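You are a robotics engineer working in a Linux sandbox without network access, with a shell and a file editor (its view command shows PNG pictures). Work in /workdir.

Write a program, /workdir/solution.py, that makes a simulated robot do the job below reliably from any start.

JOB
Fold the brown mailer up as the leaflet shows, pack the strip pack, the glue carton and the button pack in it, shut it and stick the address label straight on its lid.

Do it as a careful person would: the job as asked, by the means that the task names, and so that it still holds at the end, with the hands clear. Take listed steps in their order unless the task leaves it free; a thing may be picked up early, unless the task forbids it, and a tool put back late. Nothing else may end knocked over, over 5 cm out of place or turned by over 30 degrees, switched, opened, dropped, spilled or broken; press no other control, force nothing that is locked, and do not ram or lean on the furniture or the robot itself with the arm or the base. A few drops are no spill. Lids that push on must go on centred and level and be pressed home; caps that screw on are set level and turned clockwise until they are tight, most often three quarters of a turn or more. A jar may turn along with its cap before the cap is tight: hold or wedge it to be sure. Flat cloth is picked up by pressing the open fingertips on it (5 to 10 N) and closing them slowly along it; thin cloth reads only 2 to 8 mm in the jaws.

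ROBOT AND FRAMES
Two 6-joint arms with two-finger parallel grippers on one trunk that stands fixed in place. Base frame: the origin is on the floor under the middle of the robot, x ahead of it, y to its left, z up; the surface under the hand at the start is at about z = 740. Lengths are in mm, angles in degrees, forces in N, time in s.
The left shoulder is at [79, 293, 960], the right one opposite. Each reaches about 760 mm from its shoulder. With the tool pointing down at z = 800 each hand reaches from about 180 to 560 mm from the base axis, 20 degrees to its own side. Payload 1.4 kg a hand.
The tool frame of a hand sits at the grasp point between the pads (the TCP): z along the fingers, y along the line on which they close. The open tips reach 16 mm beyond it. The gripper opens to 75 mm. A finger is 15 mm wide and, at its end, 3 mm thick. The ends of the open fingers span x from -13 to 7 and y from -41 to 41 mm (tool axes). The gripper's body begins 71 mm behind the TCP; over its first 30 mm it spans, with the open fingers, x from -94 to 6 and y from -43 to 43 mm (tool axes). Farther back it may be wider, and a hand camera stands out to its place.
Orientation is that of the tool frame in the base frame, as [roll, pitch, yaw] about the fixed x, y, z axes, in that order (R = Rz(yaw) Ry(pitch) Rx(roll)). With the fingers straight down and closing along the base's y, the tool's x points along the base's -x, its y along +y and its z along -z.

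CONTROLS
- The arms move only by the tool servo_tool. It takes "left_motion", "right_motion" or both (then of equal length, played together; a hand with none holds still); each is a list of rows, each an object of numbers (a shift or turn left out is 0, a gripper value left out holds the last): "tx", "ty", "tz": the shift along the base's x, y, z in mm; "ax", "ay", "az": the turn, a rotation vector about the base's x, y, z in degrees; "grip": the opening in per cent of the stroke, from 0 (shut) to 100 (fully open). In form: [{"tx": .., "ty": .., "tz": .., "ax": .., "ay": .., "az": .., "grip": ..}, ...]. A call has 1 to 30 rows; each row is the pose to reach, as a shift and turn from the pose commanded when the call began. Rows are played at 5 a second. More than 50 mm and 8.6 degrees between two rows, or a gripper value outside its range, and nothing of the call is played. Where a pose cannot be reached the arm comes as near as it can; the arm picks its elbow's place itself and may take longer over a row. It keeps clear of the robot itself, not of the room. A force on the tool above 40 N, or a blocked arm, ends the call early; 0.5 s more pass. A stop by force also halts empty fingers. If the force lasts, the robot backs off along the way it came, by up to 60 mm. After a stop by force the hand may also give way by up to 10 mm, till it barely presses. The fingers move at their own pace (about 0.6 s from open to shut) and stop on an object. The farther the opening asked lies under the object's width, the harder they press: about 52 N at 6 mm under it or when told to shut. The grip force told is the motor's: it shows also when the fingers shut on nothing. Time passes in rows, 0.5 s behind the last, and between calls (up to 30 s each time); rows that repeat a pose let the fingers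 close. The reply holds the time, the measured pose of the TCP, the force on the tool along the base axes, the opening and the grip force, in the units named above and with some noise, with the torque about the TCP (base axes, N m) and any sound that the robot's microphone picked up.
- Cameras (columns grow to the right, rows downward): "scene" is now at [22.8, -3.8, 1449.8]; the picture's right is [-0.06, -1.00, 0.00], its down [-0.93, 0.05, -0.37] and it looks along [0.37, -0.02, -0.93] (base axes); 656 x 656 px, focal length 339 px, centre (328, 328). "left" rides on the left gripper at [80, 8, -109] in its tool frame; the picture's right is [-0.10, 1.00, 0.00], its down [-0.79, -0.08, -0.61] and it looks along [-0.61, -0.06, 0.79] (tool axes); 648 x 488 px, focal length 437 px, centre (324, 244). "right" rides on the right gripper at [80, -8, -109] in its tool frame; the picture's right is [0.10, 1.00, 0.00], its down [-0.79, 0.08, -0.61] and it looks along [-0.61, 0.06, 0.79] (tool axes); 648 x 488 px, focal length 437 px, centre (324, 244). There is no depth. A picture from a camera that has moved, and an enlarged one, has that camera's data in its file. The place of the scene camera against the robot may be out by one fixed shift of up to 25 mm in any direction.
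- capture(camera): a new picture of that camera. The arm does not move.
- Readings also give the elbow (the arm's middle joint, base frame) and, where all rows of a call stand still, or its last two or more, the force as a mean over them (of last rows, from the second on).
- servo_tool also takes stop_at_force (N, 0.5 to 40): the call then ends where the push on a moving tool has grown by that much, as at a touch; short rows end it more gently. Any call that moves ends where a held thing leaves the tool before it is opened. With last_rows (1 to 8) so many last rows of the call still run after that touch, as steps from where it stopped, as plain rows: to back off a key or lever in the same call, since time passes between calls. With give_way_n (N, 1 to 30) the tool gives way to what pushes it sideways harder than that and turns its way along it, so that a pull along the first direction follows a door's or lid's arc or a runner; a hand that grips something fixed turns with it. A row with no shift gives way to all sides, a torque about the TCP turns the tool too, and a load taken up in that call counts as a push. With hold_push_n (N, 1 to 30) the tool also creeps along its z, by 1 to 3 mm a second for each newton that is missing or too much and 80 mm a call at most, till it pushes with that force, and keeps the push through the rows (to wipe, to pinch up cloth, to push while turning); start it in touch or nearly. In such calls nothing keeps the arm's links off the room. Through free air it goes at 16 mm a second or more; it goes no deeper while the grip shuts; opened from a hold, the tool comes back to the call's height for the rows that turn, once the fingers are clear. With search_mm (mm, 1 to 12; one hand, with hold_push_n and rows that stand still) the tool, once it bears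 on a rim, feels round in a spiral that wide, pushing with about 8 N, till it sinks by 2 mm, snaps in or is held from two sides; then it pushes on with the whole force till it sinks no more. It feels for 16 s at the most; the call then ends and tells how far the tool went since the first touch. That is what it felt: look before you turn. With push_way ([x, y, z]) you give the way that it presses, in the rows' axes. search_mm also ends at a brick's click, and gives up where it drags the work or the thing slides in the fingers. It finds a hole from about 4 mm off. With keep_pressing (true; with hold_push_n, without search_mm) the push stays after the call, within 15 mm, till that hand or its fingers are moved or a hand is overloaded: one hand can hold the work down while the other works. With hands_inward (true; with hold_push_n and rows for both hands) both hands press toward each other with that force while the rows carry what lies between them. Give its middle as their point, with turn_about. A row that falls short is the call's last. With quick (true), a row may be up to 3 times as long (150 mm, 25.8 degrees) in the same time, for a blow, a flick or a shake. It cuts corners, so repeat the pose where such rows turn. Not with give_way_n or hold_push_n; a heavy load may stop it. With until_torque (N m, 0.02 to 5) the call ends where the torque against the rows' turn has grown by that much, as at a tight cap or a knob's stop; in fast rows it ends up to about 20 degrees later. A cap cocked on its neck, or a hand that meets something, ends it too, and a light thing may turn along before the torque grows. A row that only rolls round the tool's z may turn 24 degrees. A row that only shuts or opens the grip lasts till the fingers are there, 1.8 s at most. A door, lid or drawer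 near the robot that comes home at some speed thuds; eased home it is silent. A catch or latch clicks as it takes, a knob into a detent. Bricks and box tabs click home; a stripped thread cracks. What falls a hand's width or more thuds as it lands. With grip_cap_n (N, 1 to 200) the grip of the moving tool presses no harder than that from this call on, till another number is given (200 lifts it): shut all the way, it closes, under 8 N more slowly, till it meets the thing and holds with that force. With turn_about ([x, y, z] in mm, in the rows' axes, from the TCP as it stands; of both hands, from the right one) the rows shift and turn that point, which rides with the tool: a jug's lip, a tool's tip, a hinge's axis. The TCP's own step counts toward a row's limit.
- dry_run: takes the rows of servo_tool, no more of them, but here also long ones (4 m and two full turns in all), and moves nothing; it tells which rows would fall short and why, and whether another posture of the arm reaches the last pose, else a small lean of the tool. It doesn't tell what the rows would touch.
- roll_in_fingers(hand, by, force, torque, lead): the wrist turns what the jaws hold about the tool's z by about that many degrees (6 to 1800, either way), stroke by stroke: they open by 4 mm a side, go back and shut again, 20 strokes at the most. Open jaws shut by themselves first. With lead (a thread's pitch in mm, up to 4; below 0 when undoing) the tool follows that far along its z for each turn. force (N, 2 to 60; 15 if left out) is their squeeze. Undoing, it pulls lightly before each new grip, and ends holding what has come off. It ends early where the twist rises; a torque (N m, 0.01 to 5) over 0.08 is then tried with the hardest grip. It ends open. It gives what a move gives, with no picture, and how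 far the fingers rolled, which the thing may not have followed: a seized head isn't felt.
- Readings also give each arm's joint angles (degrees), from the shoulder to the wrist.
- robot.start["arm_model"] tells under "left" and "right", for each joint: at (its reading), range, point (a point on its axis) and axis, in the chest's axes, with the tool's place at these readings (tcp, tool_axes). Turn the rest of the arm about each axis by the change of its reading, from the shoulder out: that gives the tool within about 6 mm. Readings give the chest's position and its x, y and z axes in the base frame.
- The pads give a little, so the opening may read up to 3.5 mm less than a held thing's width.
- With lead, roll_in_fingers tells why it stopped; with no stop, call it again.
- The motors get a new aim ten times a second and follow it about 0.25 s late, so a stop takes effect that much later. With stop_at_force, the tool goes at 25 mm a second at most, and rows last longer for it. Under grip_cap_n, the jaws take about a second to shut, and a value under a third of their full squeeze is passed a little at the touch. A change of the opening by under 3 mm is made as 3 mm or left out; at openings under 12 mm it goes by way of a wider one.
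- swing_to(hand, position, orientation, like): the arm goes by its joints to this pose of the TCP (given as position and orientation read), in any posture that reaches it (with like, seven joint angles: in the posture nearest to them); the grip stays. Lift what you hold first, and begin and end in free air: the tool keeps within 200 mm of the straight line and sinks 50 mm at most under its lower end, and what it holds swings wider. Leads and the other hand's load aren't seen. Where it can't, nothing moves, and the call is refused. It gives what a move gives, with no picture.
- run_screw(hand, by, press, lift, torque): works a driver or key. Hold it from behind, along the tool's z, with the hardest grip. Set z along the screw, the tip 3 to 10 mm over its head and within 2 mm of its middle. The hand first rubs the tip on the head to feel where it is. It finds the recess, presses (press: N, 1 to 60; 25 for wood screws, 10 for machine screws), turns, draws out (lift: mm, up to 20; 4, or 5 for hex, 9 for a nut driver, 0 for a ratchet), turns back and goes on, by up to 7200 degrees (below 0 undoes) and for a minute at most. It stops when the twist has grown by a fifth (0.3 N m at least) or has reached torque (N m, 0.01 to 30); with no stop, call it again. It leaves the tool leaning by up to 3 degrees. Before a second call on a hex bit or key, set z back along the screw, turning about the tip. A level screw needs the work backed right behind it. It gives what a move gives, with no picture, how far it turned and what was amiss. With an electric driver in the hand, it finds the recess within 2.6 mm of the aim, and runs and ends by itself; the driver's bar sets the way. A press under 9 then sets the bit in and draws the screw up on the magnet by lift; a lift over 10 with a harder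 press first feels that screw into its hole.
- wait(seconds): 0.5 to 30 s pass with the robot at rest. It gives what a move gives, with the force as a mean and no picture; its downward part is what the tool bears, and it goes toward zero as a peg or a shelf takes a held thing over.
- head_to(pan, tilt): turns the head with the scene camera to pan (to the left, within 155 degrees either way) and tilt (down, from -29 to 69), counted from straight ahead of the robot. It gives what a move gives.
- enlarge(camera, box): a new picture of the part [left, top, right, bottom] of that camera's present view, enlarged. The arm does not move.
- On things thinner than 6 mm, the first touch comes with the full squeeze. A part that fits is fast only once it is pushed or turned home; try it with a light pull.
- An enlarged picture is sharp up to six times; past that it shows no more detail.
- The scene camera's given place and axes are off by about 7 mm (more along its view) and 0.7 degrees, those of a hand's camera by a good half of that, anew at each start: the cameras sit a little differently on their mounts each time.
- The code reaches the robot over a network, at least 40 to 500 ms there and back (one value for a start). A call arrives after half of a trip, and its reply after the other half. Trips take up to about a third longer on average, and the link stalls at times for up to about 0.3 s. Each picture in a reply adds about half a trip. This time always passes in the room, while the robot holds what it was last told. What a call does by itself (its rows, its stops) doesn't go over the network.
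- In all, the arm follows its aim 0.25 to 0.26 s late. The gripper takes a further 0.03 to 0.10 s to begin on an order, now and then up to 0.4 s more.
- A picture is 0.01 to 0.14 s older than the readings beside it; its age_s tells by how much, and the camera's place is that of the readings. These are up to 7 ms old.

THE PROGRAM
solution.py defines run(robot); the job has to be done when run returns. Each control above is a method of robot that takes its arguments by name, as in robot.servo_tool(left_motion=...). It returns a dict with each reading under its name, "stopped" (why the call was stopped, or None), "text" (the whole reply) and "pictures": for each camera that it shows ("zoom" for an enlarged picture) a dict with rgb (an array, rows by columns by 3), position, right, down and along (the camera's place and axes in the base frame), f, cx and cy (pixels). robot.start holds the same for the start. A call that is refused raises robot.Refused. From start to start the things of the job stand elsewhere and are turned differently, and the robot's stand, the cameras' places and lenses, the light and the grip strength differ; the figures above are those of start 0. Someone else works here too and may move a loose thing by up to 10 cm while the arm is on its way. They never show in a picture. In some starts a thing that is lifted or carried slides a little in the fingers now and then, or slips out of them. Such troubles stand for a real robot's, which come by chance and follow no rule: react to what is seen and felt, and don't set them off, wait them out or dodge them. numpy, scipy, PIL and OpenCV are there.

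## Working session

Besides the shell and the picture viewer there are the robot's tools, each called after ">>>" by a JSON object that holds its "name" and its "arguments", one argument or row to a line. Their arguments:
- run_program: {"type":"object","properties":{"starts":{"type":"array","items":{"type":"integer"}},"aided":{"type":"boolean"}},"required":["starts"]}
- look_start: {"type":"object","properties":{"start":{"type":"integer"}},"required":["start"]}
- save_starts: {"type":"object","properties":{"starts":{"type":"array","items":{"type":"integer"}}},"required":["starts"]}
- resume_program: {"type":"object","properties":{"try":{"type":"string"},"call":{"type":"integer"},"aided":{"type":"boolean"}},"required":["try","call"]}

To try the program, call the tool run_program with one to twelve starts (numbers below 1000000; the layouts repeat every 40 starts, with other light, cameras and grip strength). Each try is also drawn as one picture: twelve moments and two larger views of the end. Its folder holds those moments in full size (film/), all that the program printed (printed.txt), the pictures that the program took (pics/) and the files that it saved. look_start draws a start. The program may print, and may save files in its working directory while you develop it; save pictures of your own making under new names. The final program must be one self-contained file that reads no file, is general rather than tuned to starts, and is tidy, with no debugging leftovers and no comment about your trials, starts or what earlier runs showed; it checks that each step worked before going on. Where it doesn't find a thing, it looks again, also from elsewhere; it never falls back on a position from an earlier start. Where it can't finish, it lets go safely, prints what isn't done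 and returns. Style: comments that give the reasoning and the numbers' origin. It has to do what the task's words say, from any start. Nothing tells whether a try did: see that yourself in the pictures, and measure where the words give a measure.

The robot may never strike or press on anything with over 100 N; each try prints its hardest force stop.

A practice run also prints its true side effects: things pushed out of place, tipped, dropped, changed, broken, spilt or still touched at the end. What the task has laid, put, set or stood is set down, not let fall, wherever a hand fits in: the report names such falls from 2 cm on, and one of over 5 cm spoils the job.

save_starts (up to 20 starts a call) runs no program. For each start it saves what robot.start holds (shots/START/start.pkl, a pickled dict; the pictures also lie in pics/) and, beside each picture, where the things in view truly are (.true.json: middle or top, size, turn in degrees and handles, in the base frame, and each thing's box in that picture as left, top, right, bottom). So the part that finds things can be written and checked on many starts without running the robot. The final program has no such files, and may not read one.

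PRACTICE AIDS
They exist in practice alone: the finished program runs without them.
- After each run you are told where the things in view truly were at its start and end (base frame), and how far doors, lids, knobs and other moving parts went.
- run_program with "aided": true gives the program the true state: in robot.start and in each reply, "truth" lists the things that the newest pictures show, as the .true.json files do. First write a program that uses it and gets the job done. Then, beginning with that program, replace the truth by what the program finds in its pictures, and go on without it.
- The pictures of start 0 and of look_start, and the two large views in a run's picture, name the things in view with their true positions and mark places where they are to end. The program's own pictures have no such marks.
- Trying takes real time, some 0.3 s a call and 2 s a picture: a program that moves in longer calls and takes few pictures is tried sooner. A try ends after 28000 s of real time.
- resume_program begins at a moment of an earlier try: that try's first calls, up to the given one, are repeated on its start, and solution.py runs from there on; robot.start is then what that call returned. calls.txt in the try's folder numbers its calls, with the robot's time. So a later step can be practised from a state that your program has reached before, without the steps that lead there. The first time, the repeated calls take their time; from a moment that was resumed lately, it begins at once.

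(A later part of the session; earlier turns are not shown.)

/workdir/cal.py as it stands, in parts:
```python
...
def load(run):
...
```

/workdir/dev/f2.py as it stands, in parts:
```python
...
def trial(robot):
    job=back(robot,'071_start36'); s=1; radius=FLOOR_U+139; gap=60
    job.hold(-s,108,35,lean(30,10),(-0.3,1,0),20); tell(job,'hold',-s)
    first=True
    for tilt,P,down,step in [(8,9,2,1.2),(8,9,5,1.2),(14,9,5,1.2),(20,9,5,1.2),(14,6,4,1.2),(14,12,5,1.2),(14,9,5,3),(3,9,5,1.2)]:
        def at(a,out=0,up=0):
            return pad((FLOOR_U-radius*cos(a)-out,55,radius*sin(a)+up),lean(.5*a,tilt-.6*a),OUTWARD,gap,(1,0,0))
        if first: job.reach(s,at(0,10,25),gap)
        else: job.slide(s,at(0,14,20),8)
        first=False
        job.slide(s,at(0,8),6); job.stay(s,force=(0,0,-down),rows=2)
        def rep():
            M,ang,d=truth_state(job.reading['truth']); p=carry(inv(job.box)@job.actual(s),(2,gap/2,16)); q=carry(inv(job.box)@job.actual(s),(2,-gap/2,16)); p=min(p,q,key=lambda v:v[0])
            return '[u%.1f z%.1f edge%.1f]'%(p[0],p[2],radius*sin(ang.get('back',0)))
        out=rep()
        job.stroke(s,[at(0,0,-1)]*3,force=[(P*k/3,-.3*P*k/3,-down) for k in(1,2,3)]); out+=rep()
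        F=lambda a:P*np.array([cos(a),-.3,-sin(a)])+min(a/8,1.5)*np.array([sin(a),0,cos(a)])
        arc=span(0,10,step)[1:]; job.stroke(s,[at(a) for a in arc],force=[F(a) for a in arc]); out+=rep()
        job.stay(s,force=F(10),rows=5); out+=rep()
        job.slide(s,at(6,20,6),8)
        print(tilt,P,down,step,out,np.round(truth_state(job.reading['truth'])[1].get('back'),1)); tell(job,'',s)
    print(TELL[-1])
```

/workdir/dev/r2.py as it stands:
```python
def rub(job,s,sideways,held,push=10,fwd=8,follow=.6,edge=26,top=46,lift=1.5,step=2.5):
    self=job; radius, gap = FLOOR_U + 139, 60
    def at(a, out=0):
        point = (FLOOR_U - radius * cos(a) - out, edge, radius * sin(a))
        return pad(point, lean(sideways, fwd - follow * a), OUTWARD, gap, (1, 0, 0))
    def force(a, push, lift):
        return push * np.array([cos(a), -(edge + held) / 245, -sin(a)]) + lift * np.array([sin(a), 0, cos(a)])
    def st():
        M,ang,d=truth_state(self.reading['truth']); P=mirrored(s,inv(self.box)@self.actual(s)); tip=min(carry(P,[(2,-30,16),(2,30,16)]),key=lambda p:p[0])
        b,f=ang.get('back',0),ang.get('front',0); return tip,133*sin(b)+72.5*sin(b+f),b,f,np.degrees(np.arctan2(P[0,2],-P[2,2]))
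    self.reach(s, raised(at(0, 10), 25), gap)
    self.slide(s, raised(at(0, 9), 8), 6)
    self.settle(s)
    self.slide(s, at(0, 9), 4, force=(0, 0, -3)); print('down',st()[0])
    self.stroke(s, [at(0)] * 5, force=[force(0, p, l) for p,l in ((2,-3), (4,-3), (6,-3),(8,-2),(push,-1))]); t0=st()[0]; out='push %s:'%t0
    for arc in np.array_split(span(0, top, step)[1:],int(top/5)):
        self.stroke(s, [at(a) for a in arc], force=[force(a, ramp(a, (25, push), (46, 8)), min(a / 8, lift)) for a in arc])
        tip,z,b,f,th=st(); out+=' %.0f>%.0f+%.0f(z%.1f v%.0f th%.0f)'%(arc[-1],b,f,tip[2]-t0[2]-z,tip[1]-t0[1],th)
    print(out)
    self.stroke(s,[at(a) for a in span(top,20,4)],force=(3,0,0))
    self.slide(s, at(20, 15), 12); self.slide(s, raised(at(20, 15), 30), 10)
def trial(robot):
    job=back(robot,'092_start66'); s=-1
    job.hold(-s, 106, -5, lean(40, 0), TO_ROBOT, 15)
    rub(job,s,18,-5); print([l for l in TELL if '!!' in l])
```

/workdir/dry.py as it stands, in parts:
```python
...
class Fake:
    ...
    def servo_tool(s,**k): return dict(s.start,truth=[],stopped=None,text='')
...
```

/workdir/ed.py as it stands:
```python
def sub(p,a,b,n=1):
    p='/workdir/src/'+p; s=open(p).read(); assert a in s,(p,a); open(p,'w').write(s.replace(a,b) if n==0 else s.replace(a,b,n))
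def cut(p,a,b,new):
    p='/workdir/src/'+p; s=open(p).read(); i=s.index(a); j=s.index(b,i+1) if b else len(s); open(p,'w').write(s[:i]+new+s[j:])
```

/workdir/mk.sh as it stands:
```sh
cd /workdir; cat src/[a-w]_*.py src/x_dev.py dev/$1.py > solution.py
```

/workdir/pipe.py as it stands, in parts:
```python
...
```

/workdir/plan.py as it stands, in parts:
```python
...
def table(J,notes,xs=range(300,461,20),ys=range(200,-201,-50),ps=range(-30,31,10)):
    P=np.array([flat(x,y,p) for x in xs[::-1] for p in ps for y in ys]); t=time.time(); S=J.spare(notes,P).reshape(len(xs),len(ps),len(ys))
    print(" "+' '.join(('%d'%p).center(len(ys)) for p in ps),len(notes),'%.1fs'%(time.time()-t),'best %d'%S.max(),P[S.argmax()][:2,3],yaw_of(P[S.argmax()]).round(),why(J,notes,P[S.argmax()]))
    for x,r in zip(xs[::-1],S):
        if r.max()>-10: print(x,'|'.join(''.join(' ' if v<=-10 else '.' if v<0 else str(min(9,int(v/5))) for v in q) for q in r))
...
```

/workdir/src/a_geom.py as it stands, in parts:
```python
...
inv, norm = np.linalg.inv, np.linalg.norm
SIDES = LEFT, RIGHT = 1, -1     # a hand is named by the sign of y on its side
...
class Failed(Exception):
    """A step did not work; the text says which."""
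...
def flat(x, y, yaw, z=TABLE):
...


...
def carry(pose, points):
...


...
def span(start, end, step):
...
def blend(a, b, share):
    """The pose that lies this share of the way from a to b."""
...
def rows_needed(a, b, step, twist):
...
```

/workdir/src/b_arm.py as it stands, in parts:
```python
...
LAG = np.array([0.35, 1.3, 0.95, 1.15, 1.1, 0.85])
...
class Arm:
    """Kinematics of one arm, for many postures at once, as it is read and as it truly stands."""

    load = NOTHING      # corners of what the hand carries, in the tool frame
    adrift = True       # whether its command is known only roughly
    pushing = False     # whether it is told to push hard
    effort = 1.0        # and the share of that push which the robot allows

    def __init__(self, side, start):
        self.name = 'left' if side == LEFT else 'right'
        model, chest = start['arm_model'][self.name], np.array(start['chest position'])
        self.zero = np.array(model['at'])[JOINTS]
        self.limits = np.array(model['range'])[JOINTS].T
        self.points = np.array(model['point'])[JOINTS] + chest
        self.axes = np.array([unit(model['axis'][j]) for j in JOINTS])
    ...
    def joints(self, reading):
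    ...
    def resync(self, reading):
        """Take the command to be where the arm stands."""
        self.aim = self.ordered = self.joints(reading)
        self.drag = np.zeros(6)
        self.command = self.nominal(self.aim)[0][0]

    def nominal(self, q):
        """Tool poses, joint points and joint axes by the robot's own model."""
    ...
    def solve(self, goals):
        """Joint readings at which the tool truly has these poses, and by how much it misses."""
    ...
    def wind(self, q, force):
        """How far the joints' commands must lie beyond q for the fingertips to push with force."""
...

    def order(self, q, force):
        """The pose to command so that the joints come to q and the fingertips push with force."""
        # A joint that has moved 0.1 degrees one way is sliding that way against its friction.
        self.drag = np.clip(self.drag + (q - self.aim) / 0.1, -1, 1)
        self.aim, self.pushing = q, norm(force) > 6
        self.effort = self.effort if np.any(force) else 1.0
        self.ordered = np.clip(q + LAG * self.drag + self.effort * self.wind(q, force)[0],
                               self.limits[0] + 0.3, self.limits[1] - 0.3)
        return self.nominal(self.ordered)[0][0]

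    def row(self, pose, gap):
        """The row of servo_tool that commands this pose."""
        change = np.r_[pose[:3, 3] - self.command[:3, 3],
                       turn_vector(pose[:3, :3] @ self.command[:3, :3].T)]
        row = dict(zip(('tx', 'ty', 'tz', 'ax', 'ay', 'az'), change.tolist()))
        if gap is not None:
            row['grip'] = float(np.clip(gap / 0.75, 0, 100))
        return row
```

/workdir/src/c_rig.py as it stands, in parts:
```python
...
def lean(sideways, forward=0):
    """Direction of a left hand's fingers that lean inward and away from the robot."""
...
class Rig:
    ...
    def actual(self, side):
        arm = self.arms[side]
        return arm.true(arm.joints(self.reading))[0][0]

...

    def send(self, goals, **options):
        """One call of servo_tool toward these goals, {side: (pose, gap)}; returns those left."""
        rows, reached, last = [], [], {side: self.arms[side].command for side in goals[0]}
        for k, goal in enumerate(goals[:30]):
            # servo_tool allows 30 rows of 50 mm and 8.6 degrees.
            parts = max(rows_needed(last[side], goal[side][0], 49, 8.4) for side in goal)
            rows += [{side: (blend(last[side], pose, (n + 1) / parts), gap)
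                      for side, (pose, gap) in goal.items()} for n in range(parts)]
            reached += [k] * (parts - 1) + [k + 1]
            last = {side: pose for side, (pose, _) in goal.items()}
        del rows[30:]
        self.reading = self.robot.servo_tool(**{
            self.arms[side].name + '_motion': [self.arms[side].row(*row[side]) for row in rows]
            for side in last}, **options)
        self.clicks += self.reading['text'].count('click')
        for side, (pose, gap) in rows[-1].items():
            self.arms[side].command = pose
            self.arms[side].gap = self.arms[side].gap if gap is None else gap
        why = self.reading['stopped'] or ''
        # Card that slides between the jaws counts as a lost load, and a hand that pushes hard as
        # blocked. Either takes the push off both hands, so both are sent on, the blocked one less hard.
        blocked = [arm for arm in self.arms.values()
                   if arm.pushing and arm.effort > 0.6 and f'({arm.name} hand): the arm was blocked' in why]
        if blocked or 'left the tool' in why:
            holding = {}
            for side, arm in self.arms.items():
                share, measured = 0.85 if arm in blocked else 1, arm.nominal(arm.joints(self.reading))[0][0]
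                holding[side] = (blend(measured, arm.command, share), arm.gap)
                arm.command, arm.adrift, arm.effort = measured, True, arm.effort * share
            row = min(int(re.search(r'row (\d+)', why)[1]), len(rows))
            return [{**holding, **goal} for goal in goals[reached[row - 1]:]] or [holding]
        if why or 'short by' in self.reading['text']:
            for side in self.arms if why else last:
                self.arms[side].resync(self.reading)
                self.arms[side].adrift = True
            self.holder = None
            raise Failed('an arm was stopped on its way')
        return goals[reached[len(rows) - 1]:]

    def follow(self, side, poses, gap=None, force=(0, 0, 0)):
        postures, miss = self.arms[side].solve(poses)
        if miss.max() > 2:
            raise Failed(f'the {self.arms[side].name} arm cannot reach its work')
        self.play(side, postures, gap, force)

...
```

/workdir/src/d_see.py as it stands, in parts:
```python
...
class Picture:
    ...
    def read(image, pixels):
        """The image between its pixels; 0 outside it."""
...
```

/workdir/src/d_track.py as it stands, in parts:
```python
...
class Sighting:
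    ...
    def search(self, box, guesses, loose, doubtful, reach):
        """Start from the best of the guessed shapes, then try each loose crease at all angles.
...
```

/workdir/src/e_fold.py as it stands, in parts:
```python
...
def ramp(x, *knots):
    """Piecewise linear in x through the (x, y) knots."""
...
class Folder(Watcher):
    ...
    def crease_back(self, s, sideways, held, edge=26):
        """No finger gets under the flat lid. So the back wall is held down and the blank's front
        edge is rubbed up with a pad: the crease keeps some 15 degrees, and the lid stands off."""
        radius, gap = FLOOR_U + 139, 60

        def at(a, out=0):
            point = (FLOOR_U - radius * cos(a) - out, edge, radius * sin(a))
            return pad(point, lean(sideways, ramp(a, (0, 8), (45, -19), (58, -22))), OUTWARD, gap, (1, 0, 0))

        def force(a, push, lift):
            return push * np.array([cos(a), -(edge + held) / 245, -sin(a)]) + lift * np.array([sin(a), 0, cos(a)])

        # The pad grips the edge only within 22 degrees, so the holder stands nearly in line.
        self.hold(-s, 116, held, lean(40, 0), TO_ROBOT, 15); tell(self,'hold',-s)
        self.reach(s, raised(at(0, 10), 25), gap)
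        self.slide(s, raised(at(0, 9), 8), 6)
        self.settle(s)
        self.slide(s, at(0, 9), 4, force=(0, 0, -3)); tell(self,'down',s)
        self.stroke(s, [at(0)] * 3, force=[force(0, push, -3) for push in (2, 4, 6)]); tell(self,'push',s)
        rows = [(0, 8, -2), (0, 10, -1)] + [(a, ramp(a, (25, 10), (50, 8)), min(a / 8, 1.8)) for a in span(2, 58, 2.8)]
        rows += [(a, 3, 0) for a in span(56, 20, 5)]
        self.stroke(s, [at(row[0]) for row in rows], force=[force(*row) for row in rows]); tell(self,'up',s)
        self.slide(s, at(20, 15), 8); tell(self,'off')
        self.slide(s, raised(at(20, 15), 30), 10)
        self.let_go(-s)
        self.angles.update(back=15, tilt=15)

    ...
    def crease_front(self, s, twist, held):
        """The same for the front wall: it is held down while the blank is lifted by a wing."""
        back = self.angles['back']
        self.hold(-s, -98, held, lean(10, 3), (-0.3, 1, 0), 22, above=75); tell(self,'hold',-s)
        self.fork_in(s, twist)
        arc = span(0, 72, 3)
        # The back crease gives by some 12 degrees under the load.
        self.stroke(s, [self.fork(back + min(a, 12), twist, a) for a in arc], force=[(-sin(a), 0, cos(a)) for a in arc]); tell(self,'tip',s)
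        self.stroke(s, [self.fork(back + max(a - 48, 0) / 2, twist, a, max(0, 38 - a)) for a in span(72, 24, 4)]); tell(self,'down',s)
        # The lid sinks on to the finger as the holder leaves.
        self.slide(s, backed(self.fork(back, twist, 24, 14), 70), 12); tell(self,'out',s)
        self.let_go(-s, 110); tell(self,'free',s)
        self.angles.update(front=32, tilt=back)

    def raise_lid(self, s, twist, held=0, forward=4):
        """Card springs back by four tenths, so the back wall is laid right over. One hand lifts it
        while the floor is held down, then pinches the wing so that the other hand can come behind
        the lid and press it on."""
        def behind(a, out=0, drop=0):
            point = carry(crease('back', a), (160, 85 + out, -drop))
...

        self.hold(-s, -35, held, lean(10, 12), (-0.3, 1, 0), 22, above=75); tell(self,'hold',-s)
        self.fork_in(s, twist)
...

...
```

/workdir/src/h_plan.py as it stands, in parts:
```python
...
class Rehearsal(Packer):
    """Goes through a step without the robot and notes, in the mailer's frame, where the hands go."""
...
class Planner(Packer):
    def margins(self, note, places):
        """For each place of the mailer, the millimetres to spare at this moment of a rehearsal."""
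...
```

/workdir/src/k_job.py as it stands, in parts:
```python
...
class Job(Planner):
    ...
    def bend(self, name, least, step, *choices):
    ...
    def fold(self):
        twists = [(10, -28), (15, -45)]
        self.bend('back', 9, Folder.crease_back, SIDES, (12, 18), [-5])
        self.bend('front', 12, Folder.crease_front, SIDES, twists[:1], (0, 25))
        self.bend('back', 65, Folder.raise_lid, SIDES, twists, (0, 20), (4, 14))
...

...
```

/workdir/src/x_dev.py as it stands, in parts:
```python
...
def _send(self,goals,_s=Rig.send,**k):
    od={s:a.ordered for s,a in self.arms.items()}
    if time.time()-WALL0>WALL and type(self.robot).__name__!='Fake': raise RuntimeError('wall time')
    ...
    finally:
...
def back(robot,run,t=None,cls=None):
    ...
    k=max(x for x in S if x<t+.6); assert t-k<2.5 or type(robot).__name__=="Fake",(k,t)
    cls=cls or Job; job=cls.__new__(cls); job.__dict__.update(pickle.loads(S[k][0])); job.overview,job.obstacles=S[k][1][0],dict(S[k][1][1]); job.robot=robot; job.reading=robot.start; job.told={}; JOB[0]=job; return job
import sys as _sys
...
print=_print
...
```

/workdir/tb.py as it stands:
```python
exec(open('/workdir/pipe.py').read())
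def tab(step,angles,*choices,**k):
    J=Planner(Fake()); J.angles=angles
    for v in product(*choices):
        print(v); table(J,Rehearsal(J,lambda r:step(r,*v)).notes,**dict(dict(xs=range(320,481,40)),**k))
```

```bash
cd /workdir; sed -i 's/^    print(" "+.*len(notes),/    print(len(notes),/' plan.py; sed -i "s/len(notes),'%.1fs'%(time.time()-t),/'',/" plan.py; cat > /tmp/q.py <<'E'
exec(open('/workdir/tb.py').read())
J=Planner(Fake()); J.angles={}
R=Rehearsal(J,lambda r:Folder.crease_back(r,1,18,-5))
for n in R.notes:
    m=J.margins(n,flat(400,0,0)[None]); print(n[0],carry(n[1][n[0]][0],(2,0,16)).round(),{k:int(v[0]) for k,v in m.items() if v[0]<20},J.arms[n[0]].solve([flat(400,0,0)@n[1][n[0]][0]])[0][0].round())
E
time python3 /tmp/q.py; grep -n "^import\|^def print\|print=" dry.py
```

```text
-1 [116.   5.  28.] {} [21. 72. 46. 45. 53. 26.]
-1 [116.   5.   3.] {} [21. 75. 47. 42. 53. 26.]
-1 [116.   5.   3.] {} [21. 75. 47. 42. 53. 26.]
1 [-119.   26.   29.] {} [ 53.  23. 126.  12.  86. -37.]
1 [-118.   26.   12.] {} [ 53.  26. 126.   8.  85. -37.]
1 [-109.   26.    4.] {} [ 52.  28. 125.   7.  85. -38.]
1 [-106.   26.   38.] {} [ 49.  26. 118.  22.  80. -40.]
1 [-95.  26.  73.] {} [ 45.  26. 107.  37.  74. -43.]
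1 [-77.  26. 105.] {} [ 41.  31.  92.  53.  69. -47.]
1 [-53.  26. 133.] {} [ 37.  40.  73.  71.  65. -51.]
1 [-23.  26. 158.] {'joints': -23} [ 34.  50.  49.  85.  63. -54.]
1 [-76.  26. 107.] {} [ 41.  31.  91.  54.  69. -47.]
1 [-91.  26.  82.] {} [ 44.  27. 103.  41.  73. -44.]
1 [-97.  26.  68.] {} [ 46.  26. 108.  35.  75. -42.]
1 [-112.   26.   98.] {} [ 47.  21. 108.  40.  75. -41.]
-1 [116.   5.   3.] {} [21. 75. 47. 42. 53. 26.]
-1 [116.   5.  45.] {} [21. 70. 46. 48. 53. 26.]
-1 [116.   5.  73.] {} [21. 68. 43. 52. 53. 26.]
1:import os,sys; os.chdir('/workdir')
real	0m1.654s
user	0m1.748s
sys	0m0.100s
```

```bash
cd /workdir; sed -i 's/lean(sideways, fwd - follow \* a)/lean(sideways, ramp(a,(0,8),(42,-17),(58,-15)))/; s/ramp(a, (25, push), (46, 8))/ramp(a, (25, push), (45, 7), (58,5))/; s/job.hold(-s, 106/job.hold(-s, 116/; s/rub(job,s,18,-5);/rub(job,s,18,-5,top=60); job.let_go(-s); job.park(*SIDES); job.look("back"); print(TELL[-1],job.true["angles"]["back"]);/' dev/r2.py; sed -i 's/print(TELL\[-1\]/print("x",TELL[-1]/' dev/r2.py; sh mk.sh r2
```

```text
(no output)
```

>>> {"name": "resume_program", "arguments": {
  "try": "092_start66",
  "call": 93,
  "aided": true
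}}

```text
start 66: the program ran to its end; ended at 251 s after 27 calls; force stops 0; side effects: none; picture: runs/100_start66/film.png
truly, at the start (base frame, mm): brown mailer middle [402.0, -27.0, 741.0], turned -82.0 degrees; strip pack middle [499.0, 483.0, 757.0], turned -48.0 degrees; brown mailer inside top [406.0, -26.0, 743.0], turned -82.0 degrees; glue carton middle [443.0, 433.0, 757.0], turned -48.0 degrees; button pack middle [387.0, 383.0, 757.0], turned -48.0 degrees; address label middle [453.0, -378.0, 815.0], turned -56.0 degrees; label feeder middle [480.0, -359.0, 777.0], turned -56.0 degrees; brown mailer right inner wall middle [434.0, -249.0, 741.0], turned to 0.0 degrees (shut 90.0, open 0.0); brown mailer right front ear middle [321.0, -175.0, 741.0], turned to -0.0 degrees (shut 90.0, open 0.0); brown mailer right wall top middle [429.0, -210.0, 741.0], turned to 0.0 degrees (shut 90.0, open 0.0); brown mailer right outer wall middle [423.0, -170.0, 741.0], turned to 0.0 degrees (shut 90.0, open 0.0); order picking board middle [443.0, 433.0, 744.0], turned -48.0 degrees; brown mailer right back ear middle [522.0, -146.0, 741.0], turned to 0.0 degrees (shut 90.0, open 0.0); brown mailer front wall middle [301.0, -41.0, 741.0], turned to 0.0 degrees (shut 90.0, open 0.0); brown mailer left inner wall middle [371.0, 195.0, 741.0], turned to 0.0 degrees (shut 90.0, open 0.0)
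truly, at the end (base frame, mm): brown mailer middle [405.0, 0.0, 747.0], turned -91.0 degrees; strip pack middle [499.0, 483.0, 757.0], turned -48.0 degrees; brown mailer inside top [409.0, 0.0, 748.0], turned -91.0 degrees; glue carton middle [443.0, 433.0, 757.0], turned -48.0 degrees; button pack middle [387.0, 383.0, 757.0], turned -48.0 degrees; address label middle [453.0, -378.0, 815.0], turned -56.0 degrees; label feeder middle [480.0, -359.0, 777.0], turned -56.0 degrees; order picking board middle [443.0, 433.0, 744.0], turned -48.0 degrees; brown mailer left inner wall middle [408.0, 224.0, 748.0], turned to -0.0 degrees (shut 90.0, open 0.0); brown mailer right inner wall middle [402.0, -224.0, 748.0], turned to -0.0 degrees (shut 90.0, open 0.0); brown mailer left wall top middle [407.0, 185.0, 748.0], turned to 0.4 degrees (shut 90.0, open 0.0); brown mailer right wall top middle [403.0, -185.0, 748.0], turned to 0.3 degrees (shut 90.0, open 0.0); brown mailer left front ear middle [305.0, 137.0, 756.0], turned to 0.0 degrees (shut 90.0, open 0.0); brown mailer left outer wall middle [407.0, 145.0, 747.0], turned to 0.4 degrees (shut 90.0, open 0.0); brown mailer right front ear middle [302.0, -134.0, 756.0], turned to 0.0 degrees (shut 90.0, open 0.0); brown mailer right outer wall middle [403.0, -145.0, 747.0], turned to 0.4 degrees (shut 90.0, open 0.0)
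truly, parts that move: brown mailer right inner wall turns from 90 (shut) to 0 (open) degrees: 0 at the start, 0 to 0 on the way, -0 at the end; brown mailer right front ear turns from 90 (shut) to 0 (open) degrees: -0 at the start, -0 to -0 on the way, 0 at the end; brown mailer right wall top turns from 90 (shut) to 0 (open) degrees: 0 at the start, 0 to 0.3 on the way, 0.3 at the end; brown mailer right outer wall turns from 90 (shut) to 0 (open) degrees: 0 at the start, 0 to 0.4 on the way, 0.4 at the end; brown mailer right back ear turns from 90 (shut) to 0 (open) degrees: 0 at the start, 0 to 0.1 on the way, 0.1 at the end; brown mailer front wall turns from 90 (shut) to 0 (open) degrees: 0 at the start, 0 to 8.2 on the way, 0.2 at the end; brown mailer left inner wall turns from 90 (shut) to 0 (open) degrees: 0 at the start, 0 to 0 on the way, -0 at the end; brown mailer left wall top turns from 90 (shut) to 0 (open) degrees: 0.5 at the start, 0.4 to 0.5 on the way, 0.4 at the end
down [-153.9   32.2   -0.9]
push [-132.2   30.     0.6]: 5>3+1(z1.5 v-1 th7) 10>7+3(z1.2 v-0 th4) 15>11+5(z1.5 v-0 th1) 20>16+8(z0.5 v-0 th-2) 25>20+8(z0.3 v-0 th-5) 30>25+8(z0.3 v0 th-8) 35>30+8(z0.0 v-0 th-11) 40>5+0(z106.2 v-9 th-9) 45>5+0(z114.8 v-10 th-7) 50>5+0(z127.9 v-8 th-8) 55>5+0(z136.9 v-5 th-9) 60>5+0(z146.6 v-6 th-9)
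x    250 [403.   3.  -1.] tilt=5 back=6   4.7
[]
cpu 3 mem 148
```

```bash
cd /workdir; sed -i 's/ramp(a, (25, push), (45, 7), (58,5))/push/; s/top=60)/top=60,push=10.5)/' dev/r2.py; sh mk.sh r2
```

```text
(no output)
```

>>> {"name": "resume_program", "arguments": {
  "try": "092_start66",
  "call": 93,
  "aided": true
}}

```text
start 66: the program ran to its end; ended at 250 s after 27 calls; force stops 0; side effects: none; picture: runs/101_start66/film.png
truly, at the start (base frame, mm): brown mailer middle [402.0, -27.0, 741.0], turned -82.0 degrees; strip pack middle [499.0, 483.0, 757.0], turned -48.0 degrees; brown mailer inside top [406.0, -26.0, 743.0], turned -82.0 degrees; glue carton middle [443.0, 433.0, 757.0], turned -48.0 degrees; button pack middle [387.0, 383.0, 757.0], turned -48.0 degrees; address label middle [453.0, -378.0, 815.0], turned -56.0 degrees; label feeder middle [480.0, -359.0, 777.0], turned -56.0 degrees; brown mailer right inner wall middle [434.0, -249.0, 741.0], turned to 0.0 degrees (shut 90.0, open 0.0); brown mailer right front ear middle [321.0, -175.0, 741.0], turned to -0.0 degrees (shut 90.0, open 0.0); brown mailer right wall top middle [429.0, -210.0, 741.0], turned to 0.0 degrees (shut 90.0, open 0.0); brown mailer right outer wall middle [423.0, -170.0, 741.0], turned to 0.0 degrees (shut 90.0, open 0.0); order picking board middle [443.0, 433.0, 744.0], turned -48.0 degrees; brown mailer right back ear middle [522.0, -146.0, 741.0], turned to 0.0 degrees (shut 90.0, open 0.0); brown mailer front wall middle [301.0, -41.0, 741.0], turned to 0.0 degrees (shut 90.0, open 0.0); brown mailer left inner wall middle [371.0, 195.0, 741.0], turned to 0.0 degrees (shut 90.0, open 0.0)
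truly, at the end (base frame, mm): brown mailer middle [406.0, 1.0, 752.0], turned -91.0 degrees; strip pack middle [499.0, 483.0, 757.0], turned -48.0 degrees; brown mailer inside top [410.0, 1.0, 753.0], turned -91.0 degrees; glue carton middle [443.0, 433.0, 757.0], turned -48.0 degrees; button pack middle [387.0, 383.0, 757.0], turned -48.0 degrees; address label middle [453.0, -378.0, 815.0], turned -56.0 degrees; label feeder middle [480.0, -359.0, 777.0], turned -56.0 degrees; order picking board middle [443.0, 433.0, 744.0], turned -48.0 degrees; brown mailer left inner wall middle [409.0, 225.0, 754.0], turned to -0.0 degrees (shut 90.0, open 0.0); brown mailer right inner wall middle [403.0, -224.0, 754.0], turned to -0.0 degrees (shut 90.0, open 0.0); brown mailer left wall top middle [408.0, 185.0, 753.0], turned to 0.4 degrees (shut 90.0, open 0.0); brown mailer right wall top middle [403.0, -184.0, 753.0], turned to 0.3 degrees (shut 90.0, open 0.0); brown mailer left front ear middle [307.0, 137.0, 769.0], turned to 0.1 degrees (shut 90.0, open 0.0); brown mailer right front ear middle [304.0, -133.0, 769.0], turned to 0.0 degrees (shut 90.0, open 0.0); brown mailer left outer wall middle [408.0, 146.0, 753.0], turned to 0.7 degrees (shut 90.0, open 0.0); brown mailer right outer wall middle [404.0, -144.0, 753.0], turned to 0.6 degrees (shut 90.0, open 0.0)
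truly, parts that move: brown mailer right inner wall turns from 90 (shut) to 0 (open) degrees: 0 at the start, 0 to 0 on the way, -0 at the end; brown mailer right front ear turns from 90 (shut) to 0 (open) degrees: -0 at the start, -0 to -0 on the way, 0 at the end; brown mailer right wall top turns from 90 (shut) to 0 (open) degrees: 0 at the start, 0 to 0.3 on the way, 0.3 at the end; brown mailer right outer wall turns from 90 (shut) to 0 (open) degrees: 0 at the start, 0 to 0.7 on the way, 0.6 at the end; brown mailer right back ear turns from 90 (shut) to 0 (open) degrees: 0 at the start, 0 to 0.1 on the way, 0.1 at the end; brown mailer front wall turns from 90 (shut) to 0 (open) degrees: 0 at the start, 0 to 8.4 on the way, 0.3 at the end; brown mailer left inner wall turns from 90 (shut) to 0 (open) degrees: 0 at the start, 0 to 0 on the way, -0 at the end; brown mailer left wall top turns from 90 (shut) to 0 (open) degrees: 0.5 at the start, 0.4 to 0.5 on the way, 0.4 at the end
down [-154.1   32.6   -0.7]
push [-131.7   30.     0.6]: 5>3+1(z1.1 v-0 th7) 10>7+3(z1.3 v0 th4) 15>11+6(z1.2 v0 th1) 20>15+8(z0.5 v1 th-2) 25>20+8(z0.1 v-0 th-5) 30>25+8(z-0.3 v0 th-8) 35>30+8(z-0.3 v0 th-11) 40>35+8(z-0.7 v0 th-15) 45>39+8(z-0.4 v1 th-16) 50>45+8(z-0.7 v0 th-15) 55>8+0(z113.1 v0 th-6) 60>8+0(z118.8 v-7 th-5)
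x    250 [403.   3.  -1.] tilt=9 back=10   9.3
[]
cpu 4 mem 148
```

```bash
cd /workdir; grep -h "stopped in row" runs/0[789]*/tell.txt | sed 's/.*stopped in row [0-9]*//' | cut -c1-70 | sed 's/[0-9.]\+/N/g' | sort | uniq -c | sort -rn | head
```

```text
      7  (left hand): the held thing left the tool; the comman
      7  (left hand): the force on the tool passed its limit at N N (the read
      5  (right hand): the arm was blocked (hand on something outside); the co
      5  (left hand): the arm was blocked; the commanded pose is now the measu
      4  (right hand): the held thing left the tool; the comma
      3  (left hand): the force on the tool passed its limit at N  [[N, N, N,
      2  (right hand): the force on the tool passed its limit at N N (the rea
      2  (right hand): the arm was blocked (hand on something outsi [[-N, N, -
      2  (left hand): the force on the tool passed its limit at N  [[N, N, -N
      2  (left hand): the arm was blocked; the commanded pose 
```

```bash
cd /workdir; grep -n "ordered" src/[a-w]*.py dry.py smoke2.py | grep -v h_plan; cat > /tmp/e.py <<'E'
exec(open('/workdir/ed.py').read())
cut('b_arm.py',"    def order(","    def row(",'''    def order(self, q, force):
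        """Aim at the posture q, the fingertips pushing with force: the joints' commands for that
        in free air, and what the push adds to them."""
        # A joint that has moved 0.1 degrees one way is sliding that way against its friction.
        self.drag = np.clip(self.drag + (q - self.aim) / 0.1, -1, 1)
        self.aim, self.push = q, norm(force)
        self.effort = self.effort if self.push else 1.0
        self.ordered = (q + LAG * self.drag, self.wind(q, force)[0])
        return self.ordered

    def pose_for(self, free, wind):
        return self.nominal(np.clip(free + self.effort * wind, self.limits[0] + 0.3, self.limits[1] - 0.3))[0][0]

    def overdone(self, why):
        """Whether this stop only means that the push it was told to give is more than the robot allows."""
        least = 6 if f'({self.name} hand): the arm was blocked' in why else 12 if f'({self.name} hand): the force' in why else np.inf
        return self.push > least and self.effort > 0.6

''')
sub('b_arm.py',"    pushing = False     # whether it is told to push hard\n    effort = 1.0        # and the share","    push = 0            # how hard it is told to push\n    effort = 1.0        # and the share")
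sub('b_arm.py',"""        self.aim = self.ordered = self.joints(reading)
        self.drag = np.zeros(6)""","""        self.aim, self.drag = self.joints(reading), np.zeros(6)
        self.ordered = (self.aim, 0)""")
cut('c_rig.py',"    def send(","    def follow(",'''    def send(self, goals, **options):
        """One call of servo_tool toward these goals, {side: (order, gap)}; returns those left."""
        rows, reached, last = [], [], {side: self.arms[side].command for side in goals[0]}
        for k, goal in enumerate(goals[:30]):
            poses = {side: self.arms[side].pose_for(*order) for side, (order, _) in goal.items()}
            # servo_tool allows 30 rows of 50 mm and 8.6 degrees.
            parts = max(rows_needed(last[side], poses[side], 49, 8.4) for side in goal)
            rows += [{side: (blend(last[side], poses[side], (n + 1) / parts), gap)
                      for side, (_, gap) in goal.items()} for n in range(parts)]
            reached += [k] * (parts - 1) + [k + 1]
            last = poses
        del rows[30:]
        self.reading = self.robot.servo_tool(**{
            self.arms[side].name + '_motion': [self.arms[side].row(*row[side]) for row in rows]
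            for side in last}, **options)
        self.clicks += self.reading['text'].count('click')
        for side, (pose, gap) in rows[-1].items():
            self.arms[side].command = pose
            self.arms[side].gap = self.arms[side].gap if gap is None else gap
        why = self.reading['stopped'] or ''
        # Card that slides between the jaws counts as a lost load. That, or a push that is too hard,
        # ends the call and relaxes both hands, so both are sent on to where they were meant to be.
        if 'left the tool' in why or any(arm.overdone(why) for arm in self.arms.values()):
            for arm in self.arms.values():
                arm.effort *= 0.85 if arm.overdone(why) else 1
                arm.command, arm.adrift = arm.nominal(arm.joints(self.reading))[0][0], True
            row = min(int(re.search(r'row (\\d+)', why)[1]), len(rows))
            holding = {side: (arm.ordered, None) for side, arm in self.arms.items()}
            return [{**holding, **goal} for goal in goals[min(reached[row - 1], len(goals) - 1):]]
        if why or 'short by' in self.reading['text']:
            for side in self.arms if why else last:
                self.arms[side].resync(self.reading)
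                self.arms[side].adrift = True
            self.holder = None
            raise Failed('an arm was stopped on its way')
        return goals[reached[len(rows) - 1]:]

''')
sub('c_rig.py',"""        arm = self.arms[side]
        goals = [{side: (arm.command, 0)}] * rows""","""        goals = [{side: (self.arms[side].ordered, 0)}] * rows""")
sub('x_dev.py',"od={s:a.ordered for s,a in self.arms.items()}","od={s:sum(a.ordered) for s,a in self.arms.items()}")
sub('x_dev.py',"job.robot=robot; job.reading=robot.start;","job.robot=robot; job.reading=robot.start; [setattr(a,'ordered',(a.ordered,0)) for a in job.arms.values() if not isinstance(a.ordered,tuple)];")
sub('e_fold.py',"ramp(a, (0, 8), (45, -19), (58, -22))","max(8 - 0.6 * a, -19)")
sub('e_fold.py',"""[(a, ramp(a, (25, 10), (50, 8)), min(a / 8, 1.8)) for a in span(2, 58, 2.8)]
        rows += [(a, 3, 0) for a in span(56, 20, 5)]""","""[(a, 10.5, min(a / 8, 1.8)) for a in span(2, 54, 2.8)]
        rows += [(a, ramp(a, (35, 3), (50, 7)), 0) for a in span(50, 20, 5)]""")
sub('e_fold.py',"lean(10, 3), (-0.3, 1, 0), 22, above=75)","lean(10, 3), (-0.3, 1, 0), 20, above=75)")
sub('e_fold.py',"lean(10, 12), (-0.3, 1, 0), 22, above=75)","lean(10, 12), (-0.3, 1, 0), 20, above=75)")
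sub('e_fold.py',"self.angles.update(back=15, tilt=15)","self.angles.update(back=12, tilt=12)")
sub('k_job.py',"self.bend('back', 9, Folder.crease_back, SIDES, (12, 18), [-5])","self.bend('back', 7, Folder.crease_back, SIDES, (12, 19), (-5, 10))")
sub('k_job.py',"self.bend('front', 12,","self.bend('front', 9,")
E
python3 /tmp/e.py; sh mk.sh f1; cat > /tmp/q.py <<'E'
exec(open('/workdir/tb.py').read())
tab(Folder.crease_back, {}, [1],[12,19],[-5])
E
time python3 /tmp/q.py; cat smoke2.py | head -30
```

```text
src/b_arm.py:53:        self.aim = self.ordered = self.joints(reading)
src/b_arm.py:156:        self.ordered = np.clip(q + LAG * self.drag + self.effort * self.wind(q, force)[0],
src/b_arm.py:158:        return self.nominal(self.ordered)[0][0]
dry.py:16:            p=o(q,f); log.append(arm.ordered); return p
dry.py:23:        r=job.room(side,q,g); aim=B.aim; B.aim=B.ordered; rc=job.room(side,c,g); B.aim=aim
(1, 12, -5)
 best 2 [360.   0.] 10.0 {'plate': 10, 'commanded plate': 2, 'commanded arm': 3}
400          |         |         |   .     |         |         |         
360          |...      |....     |  ...    |   00.   |         |         
(1, 19, -5)
 best 8 [400.   0.] 0.0 {'joints': 8}
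400          |         |  .      |   .1    |         |         |         
360          |....     |......   |  .....  |   0000  |         |         
__name__='x'; import sys; exec(open('/workdir/pipe.py').read())
for k in map(int,sys.argv[1:]):
    J=world(k,Job); J.actual=J.pose; J.reading=dict(J.reading); J.gap=lambda s:3; t=time.time()
    J.park(1,-1)
    try: J.fold(); J.close()
    except Failed as e: print('FAILED',e)
    print(k,time.time()-t)
real	0m6.881s
user	0m6.729s
sys	0m0.194s
```

```bash
cd /workdir; cat > /tmp/e.py <<'E'
exec(open('/workdir/ed.py').read())
sub('e_fold.py',"max(8 - 0.6 * a, -19)","ramp(a, (0, 8), (42, -17), (52, -16))")
sub('e_fold.py',"span(2, 54, 2.8)","span(2, 52, 2.8)")
sub('e_fold.py',"span(50, 20, 5)","span(48, 20, 5)")
E
python3 /tmp/e.py; sh mk.sh f1; cat > /tmp/q.py <<'E'
exec(open('/workdir/tb.py').read())
tab(Folder.crease_back, {}, [1],[12,19],[-5],xs=range(340,461,20))
E
time python3 /tmp/q.py; sed -n 8,30p dry.py
```

```text
(1, 12, -5)
 best 19 [380.  50.] 0.0 {'commanded plate': 19}
420          |         |  .      |         |         |         |         
400          |00.      |  10     |   .0    |         |         |         
380  0.      |111.     | 3320    |   32.   |    ..   |         |         
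360  00.     |.....    |.....    |  ....   |   00.   |         |         
(1, 19, -5)
 best 26 [400.   0.] 0.0 {}
420          |         |  00     |         |         |         |         
400          | ..      |  220    |   .52   |      0  |         |         
380          |0110.    | 33330   |   3330  |    .20  |         |         
360  00.     |.....    |......   |  .....  |   0000. |         |         
    def wait(s,**k): return s.start
    swing_to=servo_tool
    Refused=KeyError
def watch(job,limit=8):
    job.actual=lambda s:job.arms[s].pose()
    play=job.play; log=[]
    for arm in job.arms.values():
        def order(q,f,arm=arm,o=arm.order):
            p=o(q,f); log.append(arm.ordered); return p
        arm.order=order
    def where(): return ([0]+[f.lineno for f in __import__('traceback').extract_stack() if f.name not in('follow','line','slide','stroke','<module>','hold','let_go','where','play2','stay','travel','reach','park')])[-1]
    def play2(side,q,gap=None,force=(0,0,0),miss=None):
        if not np.isscalar(side): return play(side,q,gap,force)
        q=np.array(q); A=job.arms[side]; B=job.arms[-side]; g=A.gap if gap is None else np.max(gap); del log[:]
        play(side,q,gap,force); c=np.array(log)
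        r=job.room(side,q,g); aim=B.aim; B.aim=B.ordered; rc=job.room(side,c,g); B.aim=aim
        r['ARM']=rc['arm']; r['PLATE']=rc['plate']; L=A.limits; m=np.minimum(c-L[0],L[1]-c)
        w={short(k):'%d@%d'%(v.min(),v.argmin()) for k,v in r.items() if v.min()<{'ARM':30,'PLATE':25,'arm':12,'plate':15,'table':-3}.get(k,limit if k in SHOW else 0) and k not in HIDE}
        bad=miss is not None and miss.max()>2
        if bad or m.min()<1.5 or w: print(where(),'LR'[side<0],len(q),'MISS %.0f@%d'%(miss.max(),miss.argmax()) if bad else '','J%d=%.0f@%d'%(m.min(0).argmin()+1,m.min(),m.min(1).argmin()) if m.min()<1.5 else '',w)
    def follow(side,poses,gap=None,force=(0,0,0)):
        q,miss=job.arms[side].solve(poses); play2(side,q,gap,force,miss)
    job.follow=follow; job.play=play2
real	0m7.902s
user	0m7.618s
sys	0m0.463s
```

```bash
cd /workdir; sh mk.sh f1; timeout 280 python3 smoke2.py 26 2>&1 | tail -30 | cut -c1-150
```

```text
FAILED Rolling a side wall did not work
26 175.75405836105347
```

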